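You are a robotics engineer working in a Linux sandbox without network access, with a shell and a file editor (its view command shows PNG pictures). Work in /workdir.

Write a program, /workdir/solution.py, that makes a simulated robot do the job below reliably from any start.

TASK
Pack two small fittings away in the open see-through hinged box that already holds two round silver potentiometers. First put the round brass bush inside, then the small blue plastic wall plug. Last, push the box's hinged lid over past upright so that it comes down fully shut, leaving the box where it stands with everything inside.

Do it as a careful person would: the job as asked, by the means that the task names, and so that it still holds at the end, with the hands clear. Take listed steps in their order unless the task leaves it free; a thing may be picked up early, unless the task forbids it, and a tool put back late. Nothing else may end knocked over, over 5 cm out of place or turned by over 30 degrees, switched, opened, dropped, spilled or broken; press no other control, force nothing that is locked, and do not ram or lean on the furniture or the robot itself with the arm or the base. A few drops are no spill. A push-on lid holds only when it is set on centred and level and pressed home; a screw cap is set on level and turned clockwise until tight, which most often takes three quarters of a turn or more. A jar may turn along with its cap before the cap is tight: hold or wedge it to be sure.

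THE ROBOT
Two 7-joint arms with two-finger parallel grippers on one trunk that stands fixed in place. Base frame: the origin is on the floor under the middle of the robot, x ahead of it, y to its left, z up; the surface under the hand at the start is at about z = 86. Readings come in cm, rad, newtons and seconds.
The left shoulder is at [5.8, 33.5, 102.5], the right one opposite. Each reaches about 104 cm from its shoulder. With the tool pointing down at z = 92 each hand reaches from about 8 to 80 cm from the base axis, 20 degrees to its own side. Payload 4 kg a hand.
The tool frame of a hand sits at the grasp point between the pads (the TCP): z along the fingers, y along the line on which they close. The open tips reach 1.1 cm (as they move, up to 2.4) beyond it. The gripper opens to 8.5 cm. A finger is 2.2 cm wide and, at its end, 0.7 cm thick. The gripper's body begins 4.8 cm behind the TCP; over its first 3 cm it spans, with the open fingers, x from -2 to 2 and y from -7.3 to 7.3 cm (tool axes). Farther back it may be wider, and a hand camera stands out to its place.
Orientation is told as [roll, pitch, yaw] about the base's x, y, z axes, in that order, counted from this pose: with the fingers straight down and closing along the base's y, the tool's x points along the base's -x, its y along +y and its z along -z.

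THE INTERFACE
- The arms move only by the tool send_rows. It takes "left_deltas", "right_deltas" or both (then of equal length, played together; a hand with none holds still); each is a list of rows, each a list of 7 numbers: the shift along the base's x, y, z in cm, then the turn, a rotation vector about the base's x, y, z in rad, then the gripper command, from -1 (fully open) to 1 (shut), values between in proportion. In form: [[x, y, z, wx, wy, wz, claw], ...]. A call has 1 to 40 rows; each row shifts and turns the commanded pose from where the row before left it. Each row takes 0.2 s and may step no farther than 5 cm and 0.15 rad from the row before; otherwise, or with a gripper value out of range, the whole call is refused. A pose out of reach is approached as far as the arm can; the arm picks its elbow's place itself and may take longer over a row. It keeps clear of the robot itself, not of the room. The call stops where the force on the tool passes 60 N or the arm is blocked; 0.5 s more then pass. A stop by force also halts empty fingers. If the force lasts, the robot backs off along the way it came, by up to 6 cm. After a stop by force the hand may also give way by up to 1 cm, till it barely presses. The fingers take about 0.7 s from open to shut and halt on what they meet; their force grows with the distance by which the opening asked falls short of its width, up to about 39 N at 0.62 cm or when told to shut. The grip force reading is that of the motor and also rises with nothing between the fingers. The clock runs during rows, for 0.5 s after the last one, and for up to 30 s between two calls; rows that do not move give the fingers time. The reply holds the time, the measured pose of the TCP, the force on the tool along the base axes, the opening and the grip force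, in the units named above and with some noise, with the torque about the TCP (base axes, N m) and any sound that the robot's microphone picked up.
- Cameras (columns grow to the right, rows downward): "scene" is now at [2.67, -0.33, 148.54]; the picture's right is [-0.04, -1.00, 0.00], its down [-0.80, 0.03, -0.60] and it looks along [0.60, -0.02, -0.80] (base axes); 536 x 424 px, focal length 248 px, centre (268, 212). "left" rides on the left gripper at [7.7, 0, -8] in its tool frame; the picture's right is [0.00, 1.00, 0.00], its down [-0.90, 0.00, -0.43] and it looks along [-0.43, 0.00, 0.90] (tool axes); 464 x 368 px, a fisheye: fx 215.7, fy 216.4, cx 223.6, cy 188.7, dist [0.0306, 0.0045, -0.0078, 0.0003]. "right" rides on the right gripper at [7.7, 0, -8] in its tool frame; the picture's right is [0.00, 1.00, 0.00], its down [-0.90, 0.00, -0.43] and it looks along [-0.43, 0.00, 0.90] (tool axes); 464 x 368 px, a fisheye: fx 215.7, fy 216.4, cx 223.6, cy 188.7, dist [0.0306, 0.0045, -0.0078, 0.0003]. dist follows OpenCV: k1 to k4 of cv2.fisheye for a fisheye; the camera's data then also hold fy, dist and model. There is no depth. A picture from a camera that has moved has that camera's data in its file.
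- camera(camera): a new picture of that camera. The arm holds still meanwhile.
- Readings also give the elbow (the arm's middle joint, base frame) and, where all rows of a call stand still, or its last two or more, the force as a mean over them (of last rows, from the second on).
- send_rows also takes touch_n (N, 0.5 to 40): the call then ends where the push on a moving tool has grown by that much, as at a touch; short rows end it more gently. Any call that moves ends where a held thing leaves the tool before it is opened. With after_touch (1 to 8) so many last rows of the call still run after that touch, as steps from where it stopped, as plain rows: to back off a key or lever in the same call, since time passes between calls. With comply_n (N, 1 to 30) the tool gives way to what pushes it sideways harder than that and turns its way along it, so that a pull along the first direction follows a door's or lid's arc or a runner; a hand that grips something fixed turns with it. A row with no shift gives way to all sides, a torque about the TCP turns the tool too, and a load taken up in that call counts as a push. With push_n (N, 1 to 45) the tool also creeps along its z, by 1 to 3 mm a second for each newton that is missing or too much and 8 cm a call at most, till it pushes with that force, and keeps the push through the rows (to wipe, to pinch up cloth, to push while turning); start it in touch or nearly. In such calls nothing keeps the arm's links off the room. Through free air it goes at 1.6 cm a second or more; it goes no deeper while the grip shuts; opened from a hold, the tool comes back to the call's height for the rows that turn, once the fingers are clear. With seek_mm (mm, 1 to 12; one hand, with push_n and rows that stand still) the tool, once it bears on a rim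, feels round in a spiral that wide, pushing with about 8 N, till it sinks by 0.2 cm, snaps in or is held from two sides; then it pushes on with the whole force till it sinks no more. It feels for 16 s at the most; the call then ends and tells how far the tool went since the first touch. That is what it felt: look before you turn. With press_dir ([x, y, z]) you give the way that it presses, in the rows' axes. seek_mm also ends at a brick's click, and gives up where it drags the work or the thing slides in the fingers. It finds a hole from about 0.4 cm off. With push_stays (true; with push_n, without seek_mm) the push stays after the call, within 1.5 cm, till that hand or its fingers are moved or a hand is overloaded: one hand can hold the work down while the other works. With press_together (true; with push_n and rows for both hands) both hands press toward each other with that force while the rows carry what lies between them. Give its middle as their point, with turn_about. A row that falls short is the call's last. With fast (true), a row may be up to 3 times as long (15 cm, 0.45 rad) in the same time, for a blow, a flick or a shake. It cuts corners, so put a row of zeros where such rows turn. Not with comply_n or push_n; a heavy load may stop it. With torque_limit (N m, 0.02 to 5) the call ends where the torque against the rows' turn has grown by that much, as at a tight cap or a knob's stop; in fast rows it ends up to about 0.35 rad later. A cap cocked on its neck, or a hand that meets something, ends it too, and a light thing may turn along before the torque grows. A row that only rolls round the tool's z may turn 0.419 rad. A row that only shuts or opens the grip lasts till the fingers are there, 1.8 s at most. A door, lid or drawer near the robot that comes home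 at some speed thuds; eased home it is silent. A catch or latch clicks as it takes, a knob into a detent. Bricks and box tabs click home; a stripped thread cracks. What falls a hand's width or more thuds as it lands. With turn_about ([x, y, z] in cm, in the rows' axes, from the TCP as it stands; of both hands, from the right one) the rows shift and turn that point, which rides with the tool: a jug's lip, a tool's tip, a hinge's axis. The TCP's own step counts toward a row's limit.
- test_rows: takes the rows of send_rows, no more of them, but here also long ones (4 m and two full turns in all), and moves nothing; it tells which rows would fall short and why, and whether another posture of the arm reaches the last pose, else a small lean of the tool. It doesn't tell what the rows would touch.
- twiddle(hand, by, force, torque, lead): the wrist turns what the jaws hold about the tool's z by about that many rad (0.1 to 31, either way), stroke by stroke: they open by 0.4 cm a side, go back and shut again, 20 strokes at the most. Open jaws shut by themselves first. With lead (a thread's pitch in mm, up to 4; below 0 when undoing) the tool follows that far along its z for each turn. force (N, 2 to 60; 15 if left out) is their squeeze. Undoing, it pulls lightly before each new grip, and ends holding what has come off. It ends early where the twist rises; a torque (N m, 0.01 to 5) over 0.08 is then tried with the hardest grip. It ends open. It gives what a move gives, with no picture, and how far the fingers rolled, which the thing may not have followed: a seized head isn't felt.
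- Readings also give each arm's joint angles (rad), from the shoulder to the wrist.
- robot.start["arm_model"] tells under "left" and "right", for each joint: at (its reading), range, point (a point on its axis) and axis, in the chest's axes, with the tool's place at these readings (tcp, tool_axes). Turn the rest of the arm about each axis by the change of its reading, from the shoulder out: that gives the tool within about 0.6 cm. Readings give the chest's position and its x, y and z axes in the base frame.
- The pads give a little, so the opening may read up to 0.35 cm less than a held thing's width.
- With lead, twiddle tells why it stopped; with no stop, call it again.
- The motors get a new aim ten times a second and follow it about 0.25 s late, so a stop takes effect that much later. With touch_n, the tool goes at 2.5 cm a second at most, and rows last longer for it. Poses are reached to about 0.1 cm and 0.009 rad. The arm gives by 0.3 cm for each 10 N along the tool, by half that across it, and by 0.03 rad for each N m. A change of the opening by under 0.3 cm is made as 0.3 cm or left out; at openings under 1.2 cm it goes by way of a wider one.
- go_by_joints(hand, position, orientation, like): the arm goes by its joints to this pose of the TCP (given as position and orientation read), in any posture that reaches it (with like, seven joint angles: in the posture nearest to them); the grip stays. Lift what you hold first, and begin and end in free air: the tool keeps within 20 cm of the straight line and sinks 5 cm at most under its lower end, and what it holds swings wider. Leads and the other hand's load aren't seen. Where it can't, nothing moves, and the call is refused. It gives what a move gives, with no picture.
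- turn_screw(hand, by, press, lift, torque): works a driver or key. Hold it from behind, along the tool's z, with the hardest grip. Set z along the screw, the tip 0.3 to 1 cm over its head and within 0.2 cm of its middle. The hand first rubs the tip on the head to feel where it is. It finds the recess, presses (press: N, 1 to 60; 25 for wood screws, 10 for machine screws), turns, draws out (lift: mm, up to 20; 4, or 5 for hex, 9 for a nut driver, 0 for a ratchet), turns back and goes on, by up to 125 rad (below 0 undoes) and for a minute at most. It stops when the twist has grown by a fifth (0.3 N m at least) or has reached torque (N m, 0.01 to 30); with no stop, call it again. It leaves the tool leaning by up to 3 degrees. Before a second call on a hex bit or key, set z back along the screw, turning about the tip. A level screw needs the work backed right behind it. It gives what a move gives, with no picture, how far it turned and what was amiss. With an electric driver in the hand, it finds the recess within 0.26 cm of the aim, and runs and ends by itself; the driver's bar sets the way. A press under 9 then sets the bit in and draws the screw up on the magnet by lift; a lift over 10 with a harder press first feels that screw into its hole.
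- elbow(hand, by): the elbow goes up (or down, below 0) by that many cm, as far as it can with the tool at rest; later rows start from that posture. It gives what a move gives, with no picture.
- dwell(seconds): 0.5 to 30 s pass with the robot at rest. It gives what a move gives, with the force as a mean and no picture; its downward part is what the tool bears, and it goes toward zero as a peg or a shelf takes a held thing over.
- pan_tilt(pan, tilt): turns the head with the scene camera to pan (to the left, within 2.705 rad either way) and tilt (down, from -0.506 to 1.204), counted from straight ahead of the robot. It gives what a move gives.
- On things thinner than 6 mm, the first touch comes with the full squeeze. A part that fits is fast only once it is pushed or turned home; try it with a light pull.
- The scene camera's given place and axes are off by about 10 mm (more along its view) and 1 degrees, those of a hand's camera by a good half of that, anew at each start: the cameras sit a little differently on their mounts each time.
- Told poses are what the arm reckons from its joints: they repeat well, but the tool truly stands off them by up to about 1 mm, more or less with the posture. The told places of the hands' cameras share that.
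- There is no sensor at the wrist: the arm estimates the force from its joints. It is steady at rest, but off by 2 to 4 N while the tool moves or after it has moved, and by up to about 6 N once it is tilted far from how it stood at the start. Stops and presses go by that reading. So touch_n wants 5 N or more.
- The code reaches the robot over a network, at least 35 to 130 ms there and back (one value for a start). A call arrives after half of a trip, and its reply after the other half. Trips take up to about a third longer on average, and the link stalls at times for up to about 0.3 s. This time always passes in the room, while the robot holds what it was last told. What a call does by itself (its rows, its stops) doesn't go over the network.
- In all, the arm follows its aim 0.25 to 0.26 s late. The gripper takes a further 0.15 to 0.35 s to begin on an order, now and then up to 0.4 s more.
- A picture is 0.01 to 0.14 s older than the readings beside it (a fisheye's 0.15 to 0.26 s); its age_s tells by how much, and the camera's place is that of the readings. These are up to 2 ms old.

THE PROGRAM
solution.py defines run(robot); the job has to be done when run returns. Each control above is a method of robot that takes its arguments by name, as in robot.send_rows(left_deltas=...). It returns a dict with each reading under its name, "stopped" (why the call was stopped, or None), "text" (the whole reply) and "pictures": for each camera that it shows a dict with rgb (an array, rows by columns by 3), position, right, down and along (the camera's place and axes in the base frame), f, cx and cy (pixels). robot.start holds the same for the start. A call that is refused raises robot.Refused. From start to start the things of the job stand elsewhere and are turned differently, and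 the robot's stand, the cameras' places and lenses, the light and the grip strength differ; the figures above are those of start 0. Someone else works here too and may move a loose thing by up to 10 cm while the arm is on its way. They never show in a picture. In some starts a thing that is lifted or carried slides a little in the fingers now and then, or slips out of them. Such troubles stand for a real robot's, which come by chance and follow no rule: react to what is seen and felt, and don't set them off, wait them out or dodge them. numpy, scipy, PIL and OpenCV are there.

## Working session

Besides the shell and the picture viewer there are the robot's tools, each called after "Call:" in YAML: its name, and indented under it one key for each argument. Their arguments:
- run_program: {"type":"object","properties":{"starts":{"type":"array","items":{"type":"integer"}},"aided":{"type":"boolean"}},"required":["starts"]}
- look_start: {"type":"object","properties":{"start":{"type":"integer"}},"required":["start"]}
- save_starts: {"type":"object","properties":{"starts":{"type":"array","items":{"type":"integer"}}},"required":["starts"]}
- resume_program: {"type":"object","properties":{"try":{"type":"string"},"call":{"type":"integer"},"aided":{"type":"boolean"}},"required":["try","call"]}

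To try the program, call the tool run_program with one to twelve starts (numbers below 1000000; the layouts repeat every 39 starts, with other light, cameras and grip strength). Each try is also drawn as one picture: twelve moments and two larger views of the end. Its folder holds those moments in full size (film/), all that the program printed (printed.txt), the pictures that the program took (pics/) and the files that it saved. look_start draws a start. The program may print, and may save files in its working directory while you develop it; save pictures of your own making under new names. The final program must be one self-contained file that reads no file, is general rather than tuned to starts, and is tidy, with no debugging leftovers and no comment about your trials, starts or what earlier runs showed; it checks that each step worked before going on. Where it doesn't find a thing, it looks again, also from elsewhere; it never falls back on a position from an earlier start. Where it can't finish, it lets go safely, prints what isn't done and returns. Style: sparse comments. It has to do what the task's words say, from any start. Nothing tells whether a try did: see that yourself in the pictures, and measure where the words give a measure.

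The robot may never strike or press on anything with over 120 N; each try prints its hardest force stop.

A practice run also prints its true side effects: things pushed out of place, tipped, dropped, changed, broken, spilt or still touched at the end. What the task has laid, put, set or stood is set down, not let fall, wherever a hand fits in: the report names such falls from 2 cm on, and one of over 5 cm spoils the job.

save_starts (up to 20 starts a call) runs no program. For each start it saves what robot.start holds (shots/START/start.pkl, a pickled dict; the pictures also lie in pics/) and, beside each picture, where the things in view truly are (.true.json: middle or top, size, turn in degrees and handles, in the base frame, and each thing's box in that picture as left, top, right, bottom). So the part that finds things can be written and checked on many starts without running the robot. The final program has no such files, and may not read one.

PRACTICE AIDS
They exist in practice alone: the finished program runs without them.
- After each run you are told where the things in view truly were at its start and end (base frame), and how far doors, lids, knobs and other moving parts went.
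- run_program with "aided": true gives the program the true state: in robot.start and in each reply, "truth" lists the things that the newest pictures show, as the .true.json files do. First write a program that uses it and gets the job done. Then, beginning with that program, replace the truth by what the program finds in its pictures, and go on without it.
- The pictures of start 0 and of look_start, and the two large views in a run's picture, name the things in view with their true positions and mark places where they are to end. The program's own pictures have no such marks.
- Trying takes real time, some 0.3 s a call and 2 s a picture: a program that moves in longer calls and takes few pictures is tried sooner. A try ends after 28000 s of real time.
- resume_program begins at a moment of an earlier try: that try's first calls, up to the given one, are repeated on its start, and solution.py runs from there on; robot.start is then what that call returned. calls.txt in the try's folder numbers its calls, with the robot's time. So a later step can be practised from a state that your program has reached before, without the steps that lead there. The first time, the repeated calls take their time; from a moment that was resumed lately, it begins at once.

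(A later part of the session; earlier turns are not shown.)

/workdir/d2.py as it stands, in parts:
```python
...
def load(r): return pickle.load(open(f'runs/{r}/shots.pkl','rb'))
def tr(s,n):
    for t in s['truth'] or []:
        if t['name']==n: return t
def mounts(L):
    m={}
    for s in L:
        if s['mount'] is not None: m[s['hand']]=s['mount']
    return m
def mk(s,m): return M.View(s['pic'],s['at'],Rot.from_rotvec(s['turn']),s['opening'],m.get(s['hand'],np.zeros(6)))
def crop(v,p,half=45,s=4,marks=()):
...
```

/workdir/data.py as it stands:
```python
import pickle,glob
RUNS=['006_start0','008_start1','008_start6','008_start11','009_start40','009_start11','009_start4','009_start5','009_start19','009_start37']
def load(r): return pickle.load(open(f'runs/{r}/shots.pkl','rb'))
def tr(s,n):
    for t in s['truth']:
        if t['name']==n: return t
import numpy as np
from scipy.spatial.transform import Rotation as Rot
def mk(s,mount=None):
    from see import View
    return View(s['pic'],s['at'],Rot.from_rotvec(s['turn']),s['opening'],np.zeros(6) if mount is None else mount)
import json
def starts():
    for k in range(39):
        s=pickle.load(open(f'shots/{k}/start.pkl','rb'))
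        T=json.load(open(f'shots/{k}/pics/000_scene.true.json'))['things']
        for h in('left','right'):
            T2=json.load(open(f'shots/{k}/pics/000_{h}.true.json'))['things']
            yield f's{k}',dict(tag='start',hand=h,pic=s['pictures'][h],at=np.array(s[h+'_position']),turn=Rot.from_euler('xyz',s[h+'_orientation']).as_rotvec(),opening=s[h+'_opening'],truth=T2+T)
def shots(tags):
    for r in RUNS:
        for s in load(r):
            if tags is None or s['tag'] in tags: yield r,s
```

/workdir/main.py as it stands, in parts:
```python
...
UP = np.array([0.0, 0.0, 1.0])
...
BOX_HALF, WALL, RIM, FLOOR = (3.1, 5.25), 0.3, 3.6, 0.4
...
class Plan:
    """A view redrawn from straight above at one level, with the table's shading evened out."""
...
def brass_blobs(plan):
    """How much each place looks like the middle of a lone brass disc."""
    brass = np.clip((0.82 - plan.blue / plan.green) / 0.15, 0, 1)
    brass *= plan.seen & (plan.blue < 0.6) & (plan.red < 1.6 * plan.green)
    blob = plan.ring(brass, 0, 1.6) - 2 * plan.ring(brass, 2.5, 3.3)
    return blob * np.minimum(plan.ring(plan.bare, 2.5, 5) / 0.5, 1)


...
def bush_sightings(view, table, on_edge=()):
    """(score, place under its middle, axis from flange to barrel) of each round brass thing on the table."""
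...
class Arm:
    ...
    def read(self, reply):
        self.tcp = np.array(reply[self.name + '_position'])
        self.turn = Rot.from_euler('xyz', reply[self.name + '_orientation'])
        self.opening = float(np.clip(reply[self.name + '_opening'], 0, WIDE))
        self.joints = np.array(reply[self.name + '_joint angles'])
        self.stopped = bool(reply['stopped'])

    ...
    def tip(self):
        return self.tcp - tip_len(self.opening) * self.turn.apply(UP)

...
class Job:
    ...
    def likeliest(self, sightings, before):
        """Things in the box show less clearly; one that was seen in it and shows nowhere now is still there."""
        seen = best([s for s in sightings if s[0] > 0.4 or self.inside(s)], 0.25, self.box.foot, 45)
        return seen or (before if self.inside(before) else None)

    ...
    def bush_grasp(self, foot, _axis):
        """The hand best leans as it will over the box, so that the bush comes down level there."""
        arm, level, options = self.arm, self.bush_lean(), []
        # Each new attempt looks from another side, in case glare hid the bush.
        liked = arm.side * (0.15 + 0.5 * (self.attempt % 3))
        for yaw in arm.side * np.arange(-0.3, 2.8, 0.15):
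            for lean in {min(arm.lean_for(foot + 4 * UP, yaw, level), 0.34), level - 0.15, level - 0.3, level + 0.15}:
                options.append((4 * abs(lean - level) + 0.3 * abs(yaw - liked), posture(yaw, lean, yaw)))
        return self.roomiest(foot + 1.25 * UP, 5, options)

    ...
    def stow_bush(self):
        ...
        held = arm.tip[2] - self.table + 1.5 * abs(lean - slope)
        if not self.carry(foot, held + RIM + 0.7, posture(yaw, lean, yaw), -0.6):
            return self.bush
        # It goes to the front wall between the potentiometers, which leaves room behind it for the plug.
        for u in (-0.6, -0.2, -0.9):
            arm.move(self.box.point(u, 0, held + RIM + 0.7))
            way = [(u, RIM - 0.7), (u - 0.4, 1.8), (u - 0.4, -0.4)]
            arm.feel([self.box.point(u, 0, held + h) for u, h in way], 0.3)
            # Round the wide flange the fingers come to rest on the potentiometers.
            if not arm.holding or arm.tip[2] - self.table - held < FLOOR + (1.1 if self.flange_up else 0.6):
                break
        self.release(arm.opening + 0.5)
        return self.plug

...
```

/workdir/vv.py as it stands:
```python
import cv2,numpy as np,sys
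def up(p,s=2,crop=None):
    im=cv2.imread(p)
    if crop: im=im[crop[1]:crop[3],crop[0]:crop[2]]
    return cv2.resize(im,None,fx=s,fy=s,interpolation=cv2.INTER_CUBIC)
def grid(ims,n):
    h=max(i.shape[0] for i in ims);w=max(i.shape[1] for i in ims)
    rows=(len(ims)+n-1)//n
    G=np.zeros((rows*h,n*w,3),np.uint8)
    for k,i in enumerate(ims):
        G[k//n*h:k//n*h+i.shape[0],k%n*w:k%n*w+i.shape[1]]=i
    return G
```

Call:
resume_program:
  try: "012_start29"
  call: 38
  aided: true

```text
start 29: the program ran to its end; ended at 367 s after 135 calls; force stops 0; side effects: none; picture: runs/020_start29/film.png
truly, at the start (base frame, cm): brass guide bush middle [61.0, 18.0, 86.9], turned -90.0 degrees; clear parts box middle [62.0, 3.0, 87.8], turned -90.0 degrees; blue wall plug middle [59.0, -13.3, 86.2], turned -90.0 degrees; clear box lid middle [66.8, 3.0, 92.5], turned to 120.0 degrees (shut 0.0, open 120.0); volume potentiometer middle [62.0, 6.2, 87.3], turned -90.0 degrees; volume potentiometer middle [62.0, -0.1, 87.3], turned -74.0 degrees; tester switch middle [73.9, 19.6, 88.0], turned to -12.0 degrees (shut -12.0, open 12.0); tape hook middle [54.3, 45.2, 87.2], slid to -0.0 (shut 0.0, open 4.5); router switch middle [78.6, 2.0, 98.9], turned to -12.0 degrees (shut -12.0, open 12.0); small tape measure middle [56.5, 48.4, 87.3], turned -90.0 degrees; router battery middle [82.5, 2.0, 105.0], turned -90.0 degrees; coil tester middle [79.0, 24.0, 88.1], turned -90.0 degrees; cream spare pickup middle [79.5, 15.5, 87.0], turned 2.0 degrees; mahogany chip middle [75.0, 34.0, 86.5], turned -75.0 degrees; white spare pickup middle [79.5, 11.5, 87.0], turned -3.0 degrees; router motor middle [82.5, 2.0, 96.1], slid to -0.0 (shut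 0.0, open 2.2)
truly, at the end (base frame, cm): brass guide bush middle [61.0, 3.0, 87.3], turned -157.0 degrees; clear parts box middle [62.1, 3.0, 87.8], turned -89.0 degrees; blue wall plug middle [63.6, 3.1, 86.6], turned -90.0 degrees; clear box lid middle [62.0, 3.0, 89.8], turned to -0.0 degrees (shut 0.0, open 120.0); small tape measure middle [56.5, 48.4, 87.3], turned -90.0 degrees; vice jaw middle [42.1, 52.0, 81.2], slid to -0.0 (shut 0.0, open 10.0); vice handle middle [42.0, 51.2, 76.7], turned to -0.0 degrees (shut 0.0, open 4500.0); maple chip middle [72.5, -49.0, 86.5], turned -71.0 degrees; mahogany chip middle [75.0, 34.0, 86.5], turned -75.0 degrees; tapered maple offcut middle [70.6, 57.0, 86.3], turned -90.0 degrees; tester switch middle [73.9, 19.6, 88.0], turned to -12.0 degrees (shut -12.0, open 12.0)
truly, parts that move: clear box lid turns from 0 (shut) to 120 (open) degrees: 120 at the start, -0 to 120 on the way, -0 at the end; tester switch turns from -12 (shut) to 12 (open) degrees: -12 at the start, -12 to -12 on the way, -12 at the end; tape hook slides from 0 (shut) to 45 (open) mm: -0 at the start, -0 to -0 on the way, -0 at the end; router switch turns from -12 (shut) to 12 (open) degrees: -12 at the start, -12 to -12 on the way, -12 at the end; router motor slides from 0 (shut) to 22 (open) mm: -0 at the start, -0 to -0 on the way, -0 at the end; potentiometer shaft turns from 0 (shut) to 300 (open) degrees: -0 at the start, -0 to -0 on the way, 0 at the end; potentiometer shaft turns from 0 (shut) to 300 (open) degrees: -0 at the start, -0 to -0 on the way, 0 at the end; router bit turns from 0 (shut) to 360 (open) degrees: -0 at the start, -0 to -0 on the way, -0 at the end
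................................................................................................................................................................................................................................................................................................................................................................................................................................................................................................................................................................................................................................................................................................................................................................................................................................................................................................................................................................................................................................................................................................................................................................................................................................................................................................................................................................................................................................................................................................................................................................................................................................................................................................................................................................................................................................................................................................................................................................................................................................................................................................................................................................................................................................................................................................................................................................................................................................................................................................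...................................................................................................
```

```bash
cd /workdir && python ev.py 019 | cut -c1-900;  python ev.py 020 | cut -c1-900
```

```text
019_start23 Ir t-0.00 t0.03 Ir grip:lay_flat(0.76,3.5) feel:let_go(1.26,3.5) Ir H- Ir H grip:bush(1.30,2.4) C feel:bush(1.70,2.4) Ir H feel:plug(0.05,1.5) grip:plug(0.15,0.4) C Ir L3.95 Ir OK
      bush 0:[47.3, -1.7, 87.7]t90 8:[41.7, -4.0, 86.9] 20:[50.9, -2.0, 87.3]
020_start29 Il t0.01 t0.02 grip:lay_flat(0.63,3.5) feel:let_go(1.12,3.5) Il H grip:bush(1.27,2.5) move:carry(3.51,0.0) C- Il H grip:bush(1.16,2.5) C feel:bush(1.56,2.5) Ir H feel:plug(-0.03,1.5) grip:plug(0.12,0.5) move:carry(2.38,0.0) C- Ir H feel:plug(-0.03,1.5) grip:plug(0.11,0.5) C Il L3.97 Il OK
      bush 0:[57.3, 3.5, 87.7]t90 5:[51.3, 4.2, 86.9] 18:[61.1, 3.0, 87.3]
```

```bash
cd /workdir && sed -n 3,32p runs/019_start23/printed.txt | cut -c1-200; python - <<'EOF'
from d2 import *
L=load('019_start23'); m=mounts(L)
for k,s in enumerate(L[:20]):
    if s['tag'].startswith('home'):
        v=mk(s,m); print(k,s['at'],tr(s,'brass guide bush')['centre'],[(round(float(a),2),p.round(2).tolist(),ax.round(2).tolist()) for a,p,ax in M.bush_sightings(v,s['table'])])
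EOF
```

```text
[2] feel_table None 86.05 Box[51.14 -0.48 86.05] 0.0 None
[5] fit_mount [-0.14 -0.19  0.2   0.01  0.   -0.  ] 
[5] fit_box (Box[52.04 -1.83 86.05] 0.0 [0.69 0.7  0.71 0.74]) 
[5] bush_in_space ((0.58 [47.32 -1.54 86.05] [-0.97 -0.26  0.  ]) (0.55 [47.34 -1.54 86.08] [-0.97 -0.26  0.  ]) (0.55 [47.32 -1.54 85.99] [-1.  0.  0.])) 
[5] inspect  right Box[52.04 -1.83 86.05] 0.0 bush (0.58 [47.32 -1.54 86.05] [-0.97 -0.26  0.  ]) plug (0.75 [ 49.08 -18.23  86.05] -1.57)
[5] lid_tint -0.00 
[5] lid_tint 0.03 
[5] lay_flat None 
[5] stow_bush (0.58 [47.32 -1.54 86.05] [-0.97 -0.26  0.  ]) 
[8] fit_box (Box[52.09 -1.88 86.05] 0.0 [0.63 0.67 0.68 0.76]) 
[8] bush_in_space ((0.55 [47.33 -1.56 86.02] [-1.  0.  0.]) (0.53 [47.34 -1.56 86.05] [-1.  0.  0.]) (0.54 [47.32 -1.56 86.01] [-1.  0.  0.])) 
[8] inspect  right Box[52.09 -1.88 86.05] 0.0 bush (0.55 [47.33 -1.56 86.02] [-1.  0.  0.]) plug (0.74 [ 49.04 -18.18  86.05] -1.57)
   grip<lay_flat<stow_bush right ok goal [46.41 -1.56 88.97] tcp [46.28 -1.54 88.98] tip h 0.76 open 3.48 [1.1, 0.6, 1.5]  153.9 []
   feel<let_go<lay_flat right STOP goal [40.22 -3.93 88.27] tcp [40.19 -3.91 89.48] tip h 1.26 open 3.48 [1.2, -0.1, 0.4] stopped in row 9 (right hand): the force on the tool changed by as muc 161.0 [
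[8] lay_flat None 
[8] stow_bush (0.55 [47.33 -1.56 86.02] [-1.  0.  0.]) 
[11] fit_box (Box[52.09 -1.88 86.05] 0.0 [0.68 0.7  0.73 0.84]) 
[11] bush_in_space ((0.48 [41.96 -4.04 85.76] [0. 0. 1.])) 
[11] inspect  right Box[52.09 -1.88 86.05] 0.0 bush (0.48 [41.96 -4.04 85.76] [0. 0. 1.]) plug (0.77 [ 49.06 -18.17  86.05] -1.57)
[13] home_in None 
[13] stow_bush (0.48 [41.96 -4.04 85.76] [0. 0. 1.]) 
[16] fit_box (Box[52.04 -1.88 86.05] 0.0 [0.72 0.73 0.73 0.82]) 
[16] bush_in_space ((0.31 [42.1  -3.73 85.43] [0. 0. 1.]) (0.47 [41.95 -4.06 85.76] [0. 0. 1.])) 
[16] inspect  right Box[52.04 -1.88 86.05] 0.0 bush (0.47 [41.95 -4.06 85.76] [0. 0. 1.]) plug (0.79 [ 49.04 -18.24  86.05] 1.57)
[18] home_in ([41.81 -3.85 86.05] R[ 0.    0.   -0.15]) 
   grip<stow_bush<pack right ok goal [41.81 -3.85 89.71] tcp [41.74 -3.79 89.7 ] tip h 1.30 open 2.43 [0.1, 0.2, 0.7]  211.7 []
[20] fit_box (Box[52.04 -1.83 86.05] 0.7 [0.11 0.54 0.73 0.84]) 
[20] carry True 
   feel<stow_bush<pack right STOP goal [51.04 -1.88 89.3 ] tcp [50.96 -1.9  90.1 ] tip h 1.70 open 2.43 [-0.7, -0.9, 0.7] stopped in row 17 (right hand): the force on the tool changed by as mu 222.9 [
[20] stow_bush (0.79 [ 49.04 -18.24  86.05] 1.57) 
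11 [41.87 -4.12 99.2 ] [41.7, -4.0, 86.9] []
12 [41.9  -4.1  92.15] [41.7, -4.0, 86.9] [(0.11, [41.72, -3.91, 86.05], [0.0, 0.0, 1.0])]
16 [41.91 -4.03 99.15] [41.7, -4.0, 86.9] [(0.19, [33.57, -1.78, 86.05], [0.0, 0.0, 1.0]), (0.14, [33.21, 3.0, 86.05], [0.0, 0.0, 1.0]), (0.13, [65.73, -16.98, 86.05], [0.0, 0.0, 1.0])]
17 [41.82 -4.   92.16] [41.7, -4.0, 86.9] [(0.65, [41.81, -3.85, 86.05], [0.0, 0.0, 1.0]), (0.22, [33.33, 0.22, 86.05], [0.0, 0.0, 1.0])]
```

```bash
cd /workdir && python - <<'EOF'
from d2 import *
L=load('019_start23'); m=mounts(L)
ims=[]
for k in(8,9,10,11,12,16,17):
    s=L[k]; v=mk(s,m); c=np.array(tr(s,'brass guide bush')['centre']); ims.append(crop(v,c,40,3))
    p=M.Plan(v,86.95); i=np.unravel_index(np.linalg.norm(p.points-c,axis=2).argmin(),p.seen.shape)
    d=np.linalg.norm(p.points-c,axis=2)<1.5
    print(k,'blob %.2f'%M.brass_blobs(p)[i],'blue',np.percentile(p.blue[d],[10,50,90]),'b/g',np.percentile((p.blue/p.green)[d],[10,50,90]),'r/g',np.percentile((p.red/p.green)[d],[10,50,90]))
ims.append(ims[0]*0)
cv2.imwrite('v/a.png',np.vstack([np.hstack(ims[:4]),np.hstack(ims[4:])]))
EOF
```

```text
8 blob 0.21 blue [0.18 0.88 1.21] b/g [0.56 0.95 1.1 ] r/g [0.96 0.97 1.23]
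9 blob 0.79 blue [0.14 0.43 0.62] b/g [0.53 0.62 0.67] r/g [1.05 1.08 1.13]
10 blob 0.53 blue [0.1  0.48 0.88] b/g [0.42 0.65 0.82] r/g [0.95 1.04 1.24]
11 blob 0.15 blue [0.23 1.01 1.28] b/g [0.6  1.03 1.11] r/g [0.93 0.95 1.16]
12 blob 0.29 blue [0.07 0.79 1.33] b/g [0.26 0.86 1.1 ] r/g [0.93 0.98 1.31]
16 blob 0.13 blue [0.21 0.87 1.18] b/g [0.68 0.86 1.05] r/g [0.94 0.96 1.18]
17 blob 0.96 blue [0.04 0.11 0.35] b/g [0.27 0.49 0.6 ] r/g [1.1  1.18 1.36]
```

View /workdir/v/a.png

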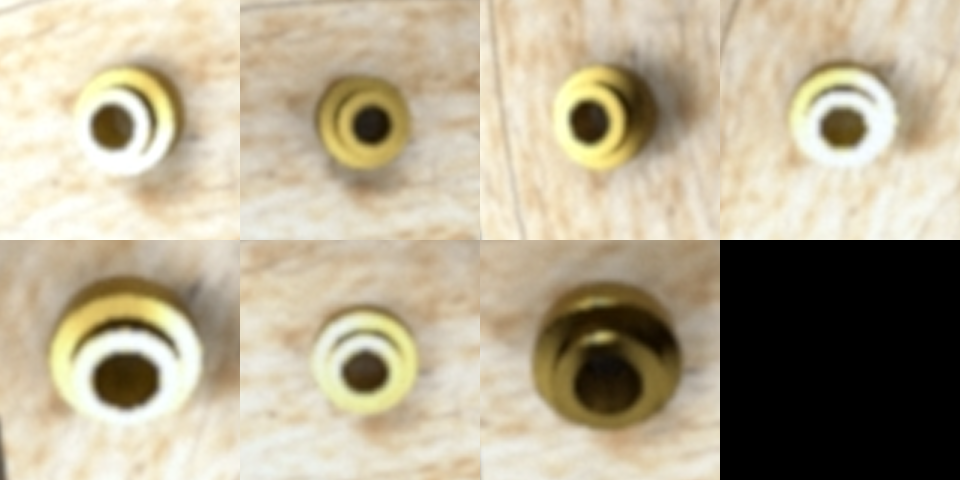

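```bash
cd /workdir && python - <<'EOF'
s=open('main.py').read()
def rep(a,b,n=1):
    global s
    assert s.count(a)==n,(a,s.count(a))
    s=s.replace(a,b)
rep("0.5 * (self.attempt % 3)","0.5 * (self.attempt % 5)")
rep('''            if not arm.holding or arm.tip[2] - self.table - held < FLOOR + (1.1 if self.flange_up else 0.6):
                break
''','''            if not arm.holding:
                break
            # Round the wide flange the fingers come to rest on the potentiometers.
            if arm.tip[2] - self.table - held < FLOOR + (1.1 if self.flange_up else 0.6):
                self.bush = (1, arm.tip - held * UP, UP)
                break
''')
rep('''            # Round the wide flange the fingers come to rest on the potentiometers.
            if not arm.holding:
''','''            if not arm.holding:
''')
rep("one that was seen in it and shows nowhere now is still there.","one that was known to be in it and shows nowhere is still there.")
open('main.py','w').write(s)
EOF
awk 'length>120{print FILENAME": "FNR}' main.py; python -c "import main"; cat main.py dbg.py > solution.py; grep -n "dwell" runs/013_start24/calls.txt; sed -n 72,80p runs/013_start24/calls.txt
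```

```text
37:37 70.2 s dwell
76:76 147.2 s dwell
72 140.7 s send_rows
73 142.2 s send_rows
74 143.5 s send_rows
75 145.1 s send_rows
76 147.2 s dwell
77 149.1 s send_rows
78 153.5 s send_rows
79 153.6 s camera
80 156.4 s send_rows
```

Call:
resume_program:
  try: "013_start24"
  call: 77
  aided: true

```text
start 24: the program ran to its end; ended at 291 s after 60 calls; force stops 0; side effects: none; picture: runs/021_start24/film.png
truly, at the start (base frame, cm): brass guide bush middle [66.0, 18.0, 86.9], turned -90.0 degrees; clear parts box middle [67.0, 3.0, 87.8], turned -90.0 degrees; blue wall plug middle [64.0, -13.3, 86.2], turned -90.0 degrees; clear box lid middle [71.8, 3.0, 92.5], turned to 120.0 degrees (shut 0.0, open 120.0); tape hook middle [59.3, 45.2, 87.2], slid to -0.0 (shut 0.0, open 4.5); volume potentiometer middle [67.0, 6.2, 87.3], turned -90.0 degrees; small tape measure middle [61.5, 48.4, 87.3], turned -90.0 degrees; volume potentiometer middle [67.0, -0.1, 87.3], turned -74.0 degrees; vice jaw middle [47.1, 52.0, 81.2], slid to -0.0 (shut 0.0, open 10.0)
truly, at the end (base frame, cm): brass guide bush middle [68.0, 2.9, 87.3], turned -89.0 degrees; clear parts box middle [67.1, 3.0, 87.8], turned -90.0 degrees; blue wall plug middle [68.1, 3.0, 88.4], turned -89.0 degrees; clear box lid middle [67.0, 3.0, 89.8], turned to -0.0 degrees (shut 0.0, open 120.0); small tape measure middle [61.5, 48.4, 87.3], turned -90.0 degrees; vice jaw middle [47.1, 52.0, 81.2], slid to -0.0 (shut 0.0, open 10.0); long clamp handle middle [45.4, 72.7, 101.5], turned to -100.0 degrees (shut -540.0, open 1440.0); long clamp head middle [46.1, 72.0, 94.7], slid to 0.0 (shut -4.0, open 3.9); vice handle middle [47.0, 51.2, 76.7], turned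 to -0.0 degrees (shut 0.0, open 4500.0); long clamp jaw middle [44.6, 73.0, 91.1], slid to -0.05 (shut -0.3, open 0.8)
truly, parts that move: clear box lid turns from 0 (shut) to 120 (open) degrees: 120 at the start, -0 to 120 on the way, -0 at the end; tape hook slides from 0 (shut) to 45 (open) mm: -0 at the start, -0 to -0 on the way, -0 at the end; vice jaw slides from 0 (shut) to 100 (open) mm: -0 at the start, -0 to -0 on the way, -0 at the end; long clamp handle turns from -540 (shut) to 1440 (open) degrees: -100 at the start, -100 to -100 on the way, -100 at the end; long clamp head slides from -40 (shut) to 39 (open) mm: 0 at the start, 0 to 0 on the way, 0 at the end; vice handle turns from 0 (shut) to 4500 (open) degrees: -0 at the start, -0 to -0 on the way, -0 at the end; long clamp jaw slides from -3 (shut) to 8 (open) mm: -0.5 at the start, -0.5 to -0.5 on the way, -0.5 at the end; tester switch turns from -12 (shut) to 12 (open) degrees: -12 at the start, -12 to -12 on the way, -12 at the end
..............................................................................................................................................................................................................................................................................................................................................................................................................................................................................................................................................................................................................................................................................................................................................................................................................................................................................................................................................................................................................................................................................................................................................................................................................................................................................................................................................................................................................................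.....................................................................................................................................................................................................................................................................................................................................................................................................................................................................................................................................................................................................................................................................................................................................................................................................................................................................................................................................................................................................................................................................................................................................................................
```

Call:
run_program:
  starts: [30,31,32,33,34,35,36,38]
  aided: true

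```text
start 30: the program ran to its end; ended at 249 s after 113 calls; force stops 0; side effects: none; picture: runs/022_start30/film.png
truly, at the start (base frame, cm): brass guide bush middle [61.0, 18.0, 86.9], turned -90.0 degrees; clear parts box middle [62.0, 3.0, 87.8], turned -90.0 degrees; blue wall plug middle [59.0, -13.3, 86.2], turned -90.0 degrees; clear box lid middle [66.8, 3.0, 92.5], turned to 120.0 degrees (shut 0.0, open 120.0); volume potentiometer middle [62.0, 6.2, 87.3], turned -90.0 degrees; router switch middle [78.6, 2.0, 98.9], turned to -12.0 degrees (shut -12.0, open 12.0)
truly, at the end (base frame, cm): brass guide bush middle [61.0, 3.0, 87.3], turned -131.0 degrees; clear parts box middle [62.1, 3.0, 87.8], turned -90.0 degrees; blue wall plug middle [63.6, 2.9, 86.6], turned -90.0 degrees; clear box lid middle [62.0, 3.0, 89.8], turned to -0.0 degrees (shut 0.0, open 120.0); small tape measure middle [56.5, 48.4, 87.3], turned -90.0 degrees; vice jaw middle [42.1, 52.0, 81.2], slid to -0.0 (shut 0.0, open 10.0); vice handle middle [42.0, 51.2, 76.7], turned to -0.0 degrees (shut 0.0, open 4500.0); long clamp jaw middle [39.6, 73.0, 91.1], slid to -0.05 (shut -0.3, open 0.8); maple chip middle [72.5, -49.0, 86.5], turned -71.0 degrees; mahogany chip middle [75.0, 34.0, 86.5], turned -75.0 degrees; tapered maple offcut middle [70.6, 57.0, 86.3], turned -90.0 degrees; tester switch middle [73.9, 19.6, 88.0], turned to -12.0 degrees (shut -12.0, open 12.0)
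truly, parts that move: clear box lid turns from 0 (shut) to 120 (open) degrees: 120 at the start, -0 to 120 on the way, -0 at the end; router switch turns from -12 (shut) to 12 (open) degrees: -12 at the start, -12 to -12 on the way, -12 at the end; tape hook slides from 0 (shut) to 45 (open) mm: -0 at the start, -0 to -0 on the way, -0 at the end; vice jaw slides from 0 (shut) to 100 (open) mm: -0 at the start, -0 to -0 on the way, -0 at the end; long clamp handle turns from -540 (shut) to 1440 (open) degrees: -100 at the start, -100 to -100 on the way, -100 at the end; long clamp head slides from -40 (shut) to 39 (open) mm: 0 at the start, 0 to 0 on the way, 0 at the end; vice handle turns from 0 (shut) to 4500 (open) degrees: -0 at the start, -0 to -0 on the way, -0 at the end; long clamp jaw slides from -3 (shut) to 8 (open) mm: -0.5 at the start, -0.5 to -0.5 on the way, -0.5 at the end
......................................................................................................................................................................................................................................................................................................................................................................................................................................................................................................................................................................................................................................................................................................................................................................................................................................................................................................................................................................................................................................................................................................................................................................................................................................................................................................................................................................................................................................................................................................................................................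.............................................................................................................................................................................................................................................................................................................................................................................................................................................................................................................................................................................................................................................................................................................................................................................................................................................................................................................................................................................................................................................

start 31: the program ran to its end; ended at 195 s after 87 calls; force stops 0; side effects: none; picture: runs/022_start31/film.png
truly, at the start (base frame, cm): brass guide bush middle [61.0, 13.0, 86.9], turned -90.0 degrees; clear parts box middle [62.0, -2.0, 87.8], turned -90.0 degrees; blue wall plug middle [59.0, -18.3, 86.2], turned -90.0 degrees; clear box lid middle [66.8, -2.0, 92.5], turned to 120.0 degrees (shut 0.0, open 120.0); volume potentiometer middle [62.0, 1.2, 87.3], turned -90.0 degrees; volume potentiometer middle [62.0, -5.1, 87.3], turned -74.0 degrees; tape hook middle [54.3, 40.2, 87.2], slid to -0.0 (shut 0.0, open 4.5)
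truly, at the end (base frame, cm): brass guide bush middle [61.1, -1.9, 87.3], turned -99.0 degrees; clear parts box middle [62.1, -2.0, 87.8], turned -89.0 degrees; blue wall plug middle [63.5, -1.9, 86.6], turned -90.0 degrees; clear box lid middle [62.0, -2.0, 89.8], turned to -0.0 degrees (shut 0.0, open 120.0); small tape measure middle [56.5, 43.4, 87.3], turned -90.0 degrees; vice jaw middle [42.1, 47.0, 81.2], slid to -0.0 (shut 0.0, open 10.0); vice handle middle [42.0, 46.2, 76.7], turned to -0.0 degrees (shut 0.0, open 4500.0); tapered maple offcut middle [70.6, 52.0, 86.3], turned -90.0 degrees; maple chip middle [72.5, -54.0, 86.5], turned -71.0 degrees; mahogany chip middle [75.0, 29.0, 86.5], turned -75.0 degrees; black marker pen middle [74.7, 53.1, 86.7], turned -91.0 degrees
truly, parts that move: clear box lid turns from 0 (shut) to 120 (open) degrees: 120 at the start, -0 to 120 on the way, -0 at the end; tape hook slides from 0 (shut) to 45 (open) mm: -0 at the start, -0 to -0 on the way, -0 at the end; long clamp handle turns from -540 (shut) to 1440 (open) degrees: -100 at the start, -100 to -100 on the way, -100 at the end; vice jaw slides from 0 (shut) to 100 (open) mm: -0 at the start, -0 to -0 on the way, -0 at the end; long clamp head slides from -40 (shut) to 39 (open) mm: 0 at the start, 0 to 0 on the way, 0 at the end; long clamp jaw slides from -3 (shut) to 8 (open) mm: -0.5 at the start, -0.5 to -0.5 on the way, -0.5 at the end; vice handle turns from 0 (shut) to 4500 (open) degrees: -0 at the start, -0 to -0 on the way, -0 at the end; tester switch turns from -12 (shut) to 12 (open) degrees: -12 at the start, -12 to -12 on the way, -12 at the end
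................................................................................................................................................................................................................................................................................................................................................................................................................................................................................................................................................................................................................................................................................................................................................................................................................................................................................................................................................................................................................................................................................................................................................................................................................................................................................................................................................................................................................................................................................................................................................................................................................................................................................................................................................................................................................................................................................................................................................................................................................................................................................................................................................................................................................................................................................................................................................................................................................................................................................................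...................................................................................................

start 32: the program ran to its end; ended at 186 s after 84 calls; force stops 0; side effects: none; picture: runs/022_start32/film.png
truly, at the start (base frame, cm): brass guide bush middle [51.0, 23.0, 86.9], turned -90.0 degrees; clear parts box middle [52.0, 8.0, 87.8], turned -90.0 degrees; blue wall plug middle [49.0, -8.3, 86.2], turned -90.0 degrees; clear box lid middle [56.8, 8.0, 92.5], turned to 120.0 degrees (shut 0.0, open 120.0); volume potentiometer middle [52.0, 11.2, 87.3], turned -90.0 degrees; volume potentiometer middle [52.0, 4.9, 87.3], turned -74.0 degrees; tape hook middle [44.3, 50.3, 87.2], slid to -0.0 (shut 0.0, open 4.5); tester switch middle [63.9, 24.6, 88.0], turned to -12.0 degrees (shut -12.0, open 12.0); router switch middle [68.6, 7.0, 98.9], turned to -12.0 degrees (shut -12.0, open 12.0); small tape measure middle [46.5, 53.4, 87.3], turned -90.0 degrees; router battery middle [72.5, 7.0, 105.0], turned -90.0 degrees; coil tester middle [69.0, 29.0, 88.1], turned -90.0 degrees; mahogany chip middle [65.0, 39.0, 86.5], turned -75.0 degrees; cream spare pickup middle [69.5, 20.5, 87.0], turned 2.0 degrees; white spare pickup middle [69.5, 16.5, 87.0], turned -3.0 degrees; router motor middle [72.5, 7.0, 96.1], slid to -0.0 (shut 0.0, open 2.2)
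truly, at the end (base frame, cm): brass guide bush middle [51.0, 8.2, 87.3], turned -99.0 degrees; clear parts box middle [52.0, 8.0, 87.8], turned -90.0 degrees; blue wall plug middle [53.7, 8.2, 86.6], turned -99.0 degrees; clear box lid middle [51.9, 8.0, 89.8], turned to -0.0 degrees (shut 0.0, open 120.0); tape hook middle [44.3, 50.3, 87.2], slid to -0.0 (shut 0.0, open 4.5); small tape measure middle [46.5, 53.4, 87.3], turned -90.0 degrees; maple chip middle [62.5, -44.0, 86.5], turned -71.0 degrees; mahogany chip middle [65.0, 39.0, 86.5], turned -75.0 degrees; tester switch middle [63.9, 24.6, 88.0], turned to -12.0 degrees (shut -12.0, open 12.0); maple heel block middle [67.0, -47.0, 87.5], turned -90.0 degrees; walnut chip middle [63.5, -53.5, 86.5], turned -101.0 degrees; vice jaw middle [32.1, 57.0, 81.2], slid to -0.0 (shut 0.0, open 10.0); coil tester middle [69.0, 29.0, 88.1], turned -90.0 degrees; potentiometer shaft middle [52.3, 11.2, 88.7], turned to 0.0 degrees (shut 0.0, open 300.0); mahogany brace middle [69.8, -38.5, 86.9], turned -90.0 degrees; maple brace middle [69.3, -33.0, 86.9], turned -90.0 degrees
truly, parts that move: clear box lid turns from 0 (shut) to 120 (open) degrees: 120 at the start, -0 to 120 on the way, -0 at the end; tape hook slides from 0 (shut) to 45 (open) mm: -0 at the start, -0 to -0 on the way, -0 at the end; tester switch turns from -12 (shut) to 12 (open) degrees: -12 at the start, -12 to -12 on the way, -12 at the end; router switch turns from -12 (shut) to 12 (open) degrees: -12 at the start, -12 to -12 on the way, -12 at the end; router motor slides from 0 (shut) to 22 (open) mm: -0 at the start, -0 to -0 on the way, -0 at the end; vice jaw slides from 0 (shut) to 100 (open) mm: -0 at the start, -0 to -0 on the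 way, -0 at the end; vice handle turns from 0 (shut) to 4500 (open) degrees: -0 at the start, -0 to -0 on the way, -0 at the end; long clamp handle turns from -540 (shut) to 1440 (open) degrees: -100 at the start, -100 to -100 on the way, -100 at the end
.................................................................................................................................................................................................................................................................................................................................................................................................................................................................................................................................................................................................................................................................................................................................................................................................................................................................................................................................................................................................................................................................................................................................................................................................................................................................................................................................................................................................................................................................................................................................................................................................................................................................................................................................................................................................................................................................................................................................................................................................................................................................................................................................................................................................................................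..................................................................................................................................................................................................................................................................................................................................................................

start 33: the program ran to its end; ended at 187 s after 83 calls; force stops 0; side effects: none; picture: runs/022_start33/film.png
truly, at the start (base frame, cm): brass guide bush middle [56.0, 8.0, 86.9], turned -90.0 degrees; clear parts box middle [57.0, -7.0, 87.8], turned -90.0 degrees; blue wall plug middle [54.0, -23.3, 86.2], turned -90.0 degrees; clear box lid middle [61.8, -7.0, 92.5], turned to 120.0 degrees (shut 0.0, open 120.0); volume potentiometer middle [57.0, -3.8, 87.3], turned -90.0 degrees; volume potentiometer middle [57.0, -10.1, 87.3], turned -74.0 degrees; tester switch middle [68.9, 9.6, 88.0], turned to -12.0 degrees (shut -12.0, open 12.0); router switch middle [73.6, -8.0, 98.9], turned to -12.0 degrees (shut -12.0, open 12.0); tape hook middle [49.3, 35.2, 87.2], slid to -0.0 (shut 0.0, open 4.5); router battery middle [77.5, -8.0, 105.0], turned -90.0 degrees; coil tester middle [74.0, 14.0, 88.1], turned -90.0 degrees; cream spare pickup middle [74.5, 5.5, 87.0], turned 2.0 degrees; mahogany chip middle [70.0, 24.0, 86.5], turned -75.0 degrees; white spare pickup middle [74.5, 1.5, 87.0], turned -3.0 degrees; small tape measure middle [51.5, 38.4, 87.3], turned -90.0 degrees; router motor middle [77.5, -8.0, 96.1], slid to -0.0 (shut 0.0, open 2.2)
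truly, at the end (base frame, cm): brass guide bush middle [56.0, -7.2, 87.3], turned -99.0 degrees; clear parts box middle [57.1, -7.0, 87.8], turned -90.0 degrees; blue wall plug middle [58.6, -6.8, 86.6], turned -90.0 degrees; clear box lid middle [57.0, -7.0, 89.8], turned to -0.0 degrees (shut 0.0, open 120.0); small tape measure middle [51.5, 38.4, 87.3], turned -90.0 degrees; vice jaw middle [37.1, 42.0, 81.2], slid to -0.0 (shut 0.0, open 10.0); long clamp jaw middle [34.6, 63.0, 91.1], slid to -0.05 (shut -0.3, open 0.8); vice handle middle [37.0, 41.2, 76.7], turned to -0.0 degrees (shut 0.0, open 4500.0); tapered maple offcut middle [65.6, 47.0, 86.3], turned -90.0 degrees; black marker pen middle [69.7, 48.1, 86.7], turned -91.0 degrees; thin maple offcut middle [60.9, 61.6, 86.2], turned -90.0 degrees; long bar clamp middle [33.6, 64.4, 80.0], turned -90.0 degrees; potentiometer shaft middle [57.4, -10.0, 88.7], turned to 0.0 degrees (shut 0.0, open 300.0); mahogany chip middle [70.0, 24.0, 86.5], turned -75.0 degrees; volume potentiometer middle [57.1, -10.1, 87.3], turned -74.0 degrees; maple chip middle [67.5, -59.0, 86.5], turned -71.0 degrees
truly, parts that move: clear box lid turns from 0 (shut) to 120 (open) degrees: 120 at the start, -0 to 120 on the way, -0 at the end; tester switch turns from -12 (shut) to 12 (open) degrees: -12 at the start, -12 to -12 on the way, -12 at the end; router switch turns from -12 (shut) to 12 (open) degrees: -12 at the start, -12 to -12 on the way, -12 at the end; tape hook slides from 0 (shut) to 45 (open) mm: -0 at the start, -0 to -0 on the way, -0 at the end; router motor slides from 0 (shut) to 22 (open) mm: -0 at the start, -0 to -0 on the way, -0 at the end; vice jaw slides from 0 (shut) to 100 (open) mm: -0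 at the start, -0 to -0 on the way, -0 at the end; long clamp jaw slides from -3 (shut) to 8 (open) mm: -0.5 at the start, -0.5 to -0.5 on the way, -0.5 at the end; vice handle turns from 0 (shut) to 4500 (open) degrees: -0 at the start, -0 to -0 on the way, -0 at the end
...............................................................................................................................................................................................................................................................................................................................................................................................................................................................................................................................................................................................................................................................................................................................................................................................................................................................................................................................................................................................................................................................................................................................................................................................................................................................................................................................................................................................................................................................................................................................................................................................................................................................................................................................................................................................................................................................................................................................................................................................................................................................................................................................................................................................................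....................................................................................................................................................................................................................................................................................................................................................................................

start 34: the program ran to its end; ended at 201 s after 94 calls; force stops 0; side effects: none; picture: runs/022_start34/film.png
truly, at the start (base frame, cm): brass guide bush middle [51.0, 8.0, 86.9], turned -90.0 degrees; clear parts box middle [52.0, -7.0, 87.8], turned -90.0 degrees; blue wall plug middle [49.0, -23.3, 86.2], turned -90.0 degrees; clear box lid middle [56.8, -7.0, 92.5], turned to 120.0 degrees (shut 0.0, open 120.0); volume potentiometer middle [52.0, -3.8, 87.3], turned -90.0 degrees; tape hook middle [44.3, 35.2, 87.2], slid to -0.0 (shut 0.0, open 4.5); volume potentiometer middle [52.0, -10.1, 87.3], turned -74.0 degrees; tester switch middle [63.9, 9.6, 88.0], turned to -12.0 degrees (shut -12.0, open 12.0); small tape measure middle [46.5, 38.4, 87.3], turned -90.0 degrees; router switch middle [68.6, -8.0, 98.9], turned to -12.0 degrees (shut -12.0, open 12.0); router battery middle [72.5, -8.0, 105.0], turned -90.0 degrees; mahogany chip middle [65.0, 24.0, 86.5], turned -75.0 degrees; coil tester middle [69.0, 14.0, 88.1], turned -90.0 degrees; cream spare pickup middle [69.5, 5.5, 87.0], turned 2.0 degrees
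truly, at the end (base frame, cm): brass guide bush middle [50.9, -6.8, 87.3], turned -109.0 degrees; clear parts box middle [51.9, -7.0, 87.8], turned -89.0 degrees; blue wall plug middle [53.4, -6.8, 86.6], turned -90.0 degrees; clear box lid middle [51.8, -7.0, 89.8], turned to -0.0 degrees (shut 0.0, open 120.0); small tape measure middle [46.5, 38.4, 87.3], turned -90.0 degrees; vice jaw middle [32.1, 42.0, 81.2], slid to -0.0 (shut 0.0, open 10.0); tapered maple offcut middle [60.6, 47.0, 86.3], turned -90.0 degrees; black marker pen middle [64.7, 48.1, 86.7], turned -91.0 degrees; vice handle middle [32.0, 41.2, 76.7], turned to -0.0 degrees (shut 0.0, open 4500.0); mahogany chip middle [65.0, 24.0, 86.5], turned -75.0 degrees; beige wood middle [71.0, -32.4, 89.1], slid to 0.0 (shut 0.0, open 1.2); potentiometer shaft middle [52.2, -10.0, 88.7], turned to 0.0 degrees (shut 0.0, open 300.0); maple brace middle [69.2, -48.0, 86.9], turned -90.0 degrees; maple chip middle [62.5, -59.0, 86.5], turned -71.0 degrees; ash practice blank middle [71.0, -30.0, 87.9], turned -90.0 degrees; volume potentiometer middle [51.9, -10.1, 87.3], turned -74.0 degrees
truly, parts that move: clear box lid turns from 0 (shut) to 120 (open) degrees: 120 at the start, -0 to 120 on the way, -0 at the end; tape hook slides from 0 (shut) to 45 (open) mm: -0 at the start, -0 to -0 on the way, -0 at the end; tester switch turns from -12 (shut) to 12 (open) degrees: -12 at the start, -12 to -12 on the way, -12 at the end; router switch turns from -12 (shut) to 12 (open) degrees: -12 at the start, -12 to -12 on the way, -12 at the end; long clamp handle turns from -540 (shut) to 1440 (open) degrees: -100 at the start, -100 to -100 on the way, -100 at the end; long clamp head slides from -40 (shut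) to 39 (open) mm: 0 at the start, 0 to 0 on the way, 0 at the end; vice jaw slides from 0 (shut) to 100 (open) mm: -0 at the start, -0 to -0 on the way, -0 at the end; long clamp jaw slides from -3 (shut) to 8 (open) mm: -0.5 at the start, -0.5 to -0.5 on the way, -0.5 at the end
......................................................................................................................................................................................................................................................................................................................................................................................................................................................................................................................................................................................................................................................................................................................................................................................................................................................................................................................................................................................................................................................................................................................................................................................................................................................................................................................................................................................................................................................................................................................................................................................................................................................................................................................................................................................................................................................................................................................................................................................................................................................................................................................................................................................................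.............................................................................................................................................................................................................................................................................................................................................................................................

start 35: the program ran to its end; ended at 212 s after 102 calls; force stops 0; side effects: none; picture: runs/022_start35/film.png
truly, at the start (base frame, cm): brass guide bush middle [56.0, 13.0, 86.9], turned -90.0 degrees; clear parts box middle [57.0, -2.0, 87.8], turned -90.0 degrees; blue wall plug middle [54.0, -18.3, 86.2], turned -90.0 degrees; clear box lid middle [61.8, -2.0, 92.5], turned to 120.0 degrees (shut 0.0, open 120.0); volume potentiometer middle [57.0, -5.1, 87.3], turned -74.0 degrees; volume potentiometer middle [57.0, 1.2, 87.3], turned -90.0 degrees; router switch middle [73.6, -3.0, 98.9], turned to -12.0 degrees (shut -12.0, open 12.0); router battery middle [77.5, -3.0, 105.0], turned -90.0 degrees; router motor middle [77.5, -3.0, 96.1], slid to -0.0 (shut 0.0, open 2.2); tape hook middle [49.3, 40.2, 87.2], slid to -0.0 (shut 0.0, open 4.5); ash practice blank middle [76.0, -25.0, 87.9], turned -90.0 degrees; router bit middle [77.5, -3.0, 90.2], turned to -0.0 degrees (shut 0.0, open 360.0); cordless plunge router middle [77.5, -3.0, 92.0], turned -90.0 degrees; small tape measure middle [51.5, 43.4, 87.3], turned -90.0 degrees
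truly, at the end (base frame, cm): brass guide bush middle [56.1, -2.1, 87.3], turned -115.0 degrees; clear parts box middle [57.1, -2.0, 87.8], turned -90.0 degrees; blue wall plug middle [58.6, -1.8, 86.6], turned -90.0 degrees; clear box lid middle [57.0, -2.0, 89.8], turned to -0.0 degrees (shut 0.0, open 120.0); small tape measure middle [51.5, 43.4, 87.3], turned -90.0 degrees; vice jaw middle [37.1, 47.0, 81.2], slid to -0.0 (shut 0.0, open 10.0); vice handle middle [37.0, 46.2, 76.7], turned to -0.0 degrees (shut 0.0, open 4500.0); tapered maple offcut middle [65.6, 52.0, 86.3], turned -90.0 degrees; maple chip middle [67.5, -54.0, 86.5], turned -71.0 degrees; mahogany chip middle [70.0, 29.0, 86.5], turned -75.0 degrees; black marker pen middle [69.7, 53.1, 86.7], turned -91.0 degrees; maple brace middle [74.2, -43.0, 86.9], turned -90.0 degrees; thin maple offcut middle [60.9, 66.6, 86.2], turned -90.0 degrees; mahogany brace middle [74.7, -48.5, 86.9], turned -90.0 degrees; beige wood middle [76.0, -27.4, 89.1], slid to 0.0 (shut 0.0, open 1.2); maple heel block middle [72.0, -57.0, 87.5], turned -90.0 degrees
truly, parts that move: clear box lid turns from 0 (shut) to 120 (open) degrees: 120 at the start, -0 to 120 on the way, -0 at the end; router switch turns from -12 (shut) to 12 (open) degrees: -12 at the start, -12 to -12 on the way, -12 at the end; router motor slides from 0 (shut) to 22 (open) mm: -0 at the start, -0 to -0 on the way, -0 at the end; tape hook slides from 0 (shut) to 45 (open) mm: -0 at the start, -0 to -0 on the way, -0 at the end; router bit turns from 0 (shut) to 360 (open) degrees: -0 at the start, -0 to -0 on the way, -0 at the end; long clamp handle turns from -540 (shut) to 1440 (open) degrees: -100 at the start, -100 to -100 on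 the way, -100 at the end; vice jaw slides from 0 (shut) to 100 (open) mm: -0 at the start, -0 to -0 on the way, -0 at the end; long clamp head slides from -40 (shut) to 39 (open) mm: 0 at the start, 0 to 0 on the way, 0 at the end
........................................................................................................................................................................................................................................................................................................................................................................................................................................................................................................................................................................................................................................................................................................................................................................................................................................................................................................................................................................................................................................................................................................................................................................................................................................................................................................................................................................................................................................................................................................................................................................................................................................................................................................................................................................................................................................................................................................................................................................................................................................................................................................................................................................................................................................................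...........................................................................................................................................................................................................................................................................................................................................

start 36: the program ran to its end; ended at 190 s after 84 calls; force stops 0; side effects: none; picture: runs/022_start36/film.png
truly, at the start (base frame, cm): brass guide bush middle [61.0, 18.0, 86.9], turned -90.0 degrees; clear parts box middle [62.0, 3.0, 87.8], turned -90.0 degrees; blue wall plug middle [59.0, -13.3, 86.2], turned -90.0 degrees; clear box lid middle [66.8, 3.0, 92.5], turned to 120.0 degrees (shut 0.0, open 120.0); volume potentiometer middle [62.0, -0.1, 87.3], turned -74.0 degrees; volume potentiometer middle [62.0, 6.2, 87.3], turned -90.0 degrees; router switch middle [78.6, 2.0, 98.9], turned to -12.0 degrees (shut -12.0, open 12.0); router battery middle [82.5, 2.0, 105.0], turned -90.0 degrees; ash practice blank middle [81.0, -20.0, 87.9], turned -90.0 degrees; router motor middle [82.5, 2.0, 96.1], slid to -0.0 (shut 0.0, open 2.2)
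truly, at the end (base frame, cm): brass guide bush middle [61.0, 3.0, 87.3], turned -97.0 degrees; clear parts box middle [62.1, 3.0, 87.8], turned -89.0 degrees; blue wall plug middle [63.5, 3.1, 86.6], turned -90.0 degrees; clear box lid middle [62.0, 3.0, 89.8], turned to -0.0 degrees (shut 0.0, open 120.0); tape hook middle [54.3, 45.2, 87.2], slid to -0.0 (shut 0.0, open 4.5); small tape measure middle [56.5, 48.4, 87.3], turned -90.0 degrees; vice jaw middle [42.1, 52.0, 81.2], slid to -0.0 (shut 0.0, open 10.0); vice handle middle [42.0, 51.2, 76.7], turned to -0.0 degrees (shut 0.0, open 4500.0); long clamp jaw middle [39.6, 73.0, 91.1], slid to -0.05 (shut -0.3, open 0.8); maple chip middle [72.5, -49.0, 86.5], turned -71.0 degrees; mahogany chip middle [75.0, 34.0, 86.5], turned -75.0 degrees; tapered maple offcut middle [70.6, 57.0, 86.3], turned -90.0 degrees; tester switch middle [73.9, 19.6, 88.0], turned to -12.0 degrees (shut -12.0, open 12.0)
truly, parts that move: clear box lid turns from 0 (shut) to 120 (open) degrees: 120 at the start, -0 to 120 on the way, -0 at the end; router switch turns from -12 (shut) to 12 (open) degrees: -12 at the start, -12 to -12 on the way, -12 at the end; router motor slides from 0 (shut) to 22 (open) mm: -0 at the start, -0 to -0 on the way, -0 at the end; tape hook slides from 0 (shut) to 45 (open) mm: -0 at the start, -0 to -0 on the way, -0 at the end; vice jaw slides from 0 (shut) to 100 (open) mm: -0 at the start, -0 to -0 on the way, -0 at the end; long clamp handle turns from -540 (shut) to 1440 (open) degrees: -100 at the start, -100 to -100 on the way, -100 at the end; long clamp head slides from -40 (shut) to 39 (open) mm: 0 at the start, 0 to 0 on the way, 0 at the end; vice handle turns from 0 (shut) to 4500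 (open) degrees: -0 at the start, -0 to -0 on the way, -0 at the end
...........................................................................................................................................................................................................................................................................................................................................................................................................................................................................................................................................................................................................................................................................................................................................................................................................................................................................................................................................................................................................................................................................................................................................................................................................................................................................................................................................................................................................................................................................................................................................................................................................................................................................................................................................................................................................................................................................................................................................................................................................................................................................................................................................................................................................................................................................................................................................................................................................................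........................................................................................................................................................................

start 38: the program ran to its end; ended at 190 s after 84 calls; force stops 0; side effects: none; picture: runs/022_start38/film.png
truly, at the start (base frame, cm): brass guide bush middle [56.0, 18.0, 86.9], turned -90.0 degrees; clear parts box middle [57.0, 3.0, 87.8], turned -90.0 degrees; blue wall plug middle [54.0, -13.3, 86.2], turned -90.0 degrees; clear box lid middle [61.8, 3.0, 92.5], turned to 120.0 degrees (shut 0.0, open 120.0); volume potentiometer middle [57.0, 6.2, 87.3], turned -90.0 degrees; volume potentiometer middle [57.0, -0.1, 87.3], turned -74.0 degrees; router switch middle [73.6, 2.0, 98.9], turned to -12.0 degrees (shut -12.0, open 12.0)
truly, at the end (base frame, cm): brass guide bush middle [56.1, 3.0, 87.3], turned -97.0 degrees; clear parts box middle [57.2, 3.0, 87.8], turned -89.0 degrees; blue wall plug middle [58.6, 3.1, 86.6], turned -90.0 degrees; clear box lid middle [57.1, 3.0, 89.8], turned to -0.0 degrees (shut 0.0, open 120.0); small tape measure middle [51.5, 48.4, 87.3], turned -90.0 degrees; vice jaw middle [37.1, 52.0, 81.2], slid to -0.0 (shut 0.0, open 10.0); long clamp handle middle [35.4, 72.7, 101.5], turned to -100.0 degrees (shut -540.0, open 1440.0); maple chip middle [67.5, -49.0, 86.5], turned -71.0 degrees; long clamp head middle [36.1, 72.0, 94.7], slid to 0.0 (shut -4.0, open 3.9); vice handle middle [37.0, 51.2, 76.7], turned to -0.0 degrees (shut 0.0, open 4500.0); mahogany chip middle [70.0, 34.0, 86.5], turned -75.0 degrees; tapered maple offcut middle [65.6, 57.0, 86.3], turned -90.0 degrees; long clamp jaw middle [34.6, 73.0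, 91.1], slid to -0.05 (shut -0.3, open 0.8); tester switch middle [68.9, 19.6, 88.0], turned to -12.0 degrees (shut -12.0, open 12.0); maple brace middle [74.2, -38.0, 86.9], turned -90.0 degrees; maple heel block middle [72.0, -52.0, 87.5], turned -90.0 degrees
truly, parts that move: clear box lid turns from 0 (shut) to 120 (open) degrees: 120 at the start, -0 to 120 on the way, -0 at the end; router switch turns from -12 (shut) to 12 (open) degrees: -12 at the start, -12 to -12 on the way, -12 at the end; tape hook slides from 0 (shut) to 45 (open) mm: -0 at the start, -0 to -0 on the way, -0 at the end; vice jaw slides from 0 (shut) to 100 (open) mm: -0 at the start, -0 to -0 on the way, -0 at the end; long clamp handle turns from -540 (shut) to 1440 (open) degrees: -100 at the start, -100 to -100 on the way, -100 at the end; long clamp head slides from -40 (shut) to 39 (open) mm: 0 at the start, 0 to 0 on the way, 0 at the end; vice handle turns from 0 (shut) to 4500 (open) degrees: -0 at the start, -0 to -0 on the way, -0 at the end; long clamp jaw slides from -3 (shut) to 8 (open) mm: -0.5 at the start, -0.5 to -0.5 on the way, -0.5 at the end
..............................................................................................................................................................................................................................................................................................................................................................................................................................................................................................................................................................................................................................................................................................................................................................................................................................................................................................................................................................................................................................................................................................................................................................................................................................................................................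.....................................................................................................................................................................................................................................................................................................................................................................................................................................................................................................................................................................................................................................................................................................................................................................................................................................................................................................................................................................................................................................................................................................................................................................................................................................................................................................................
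```

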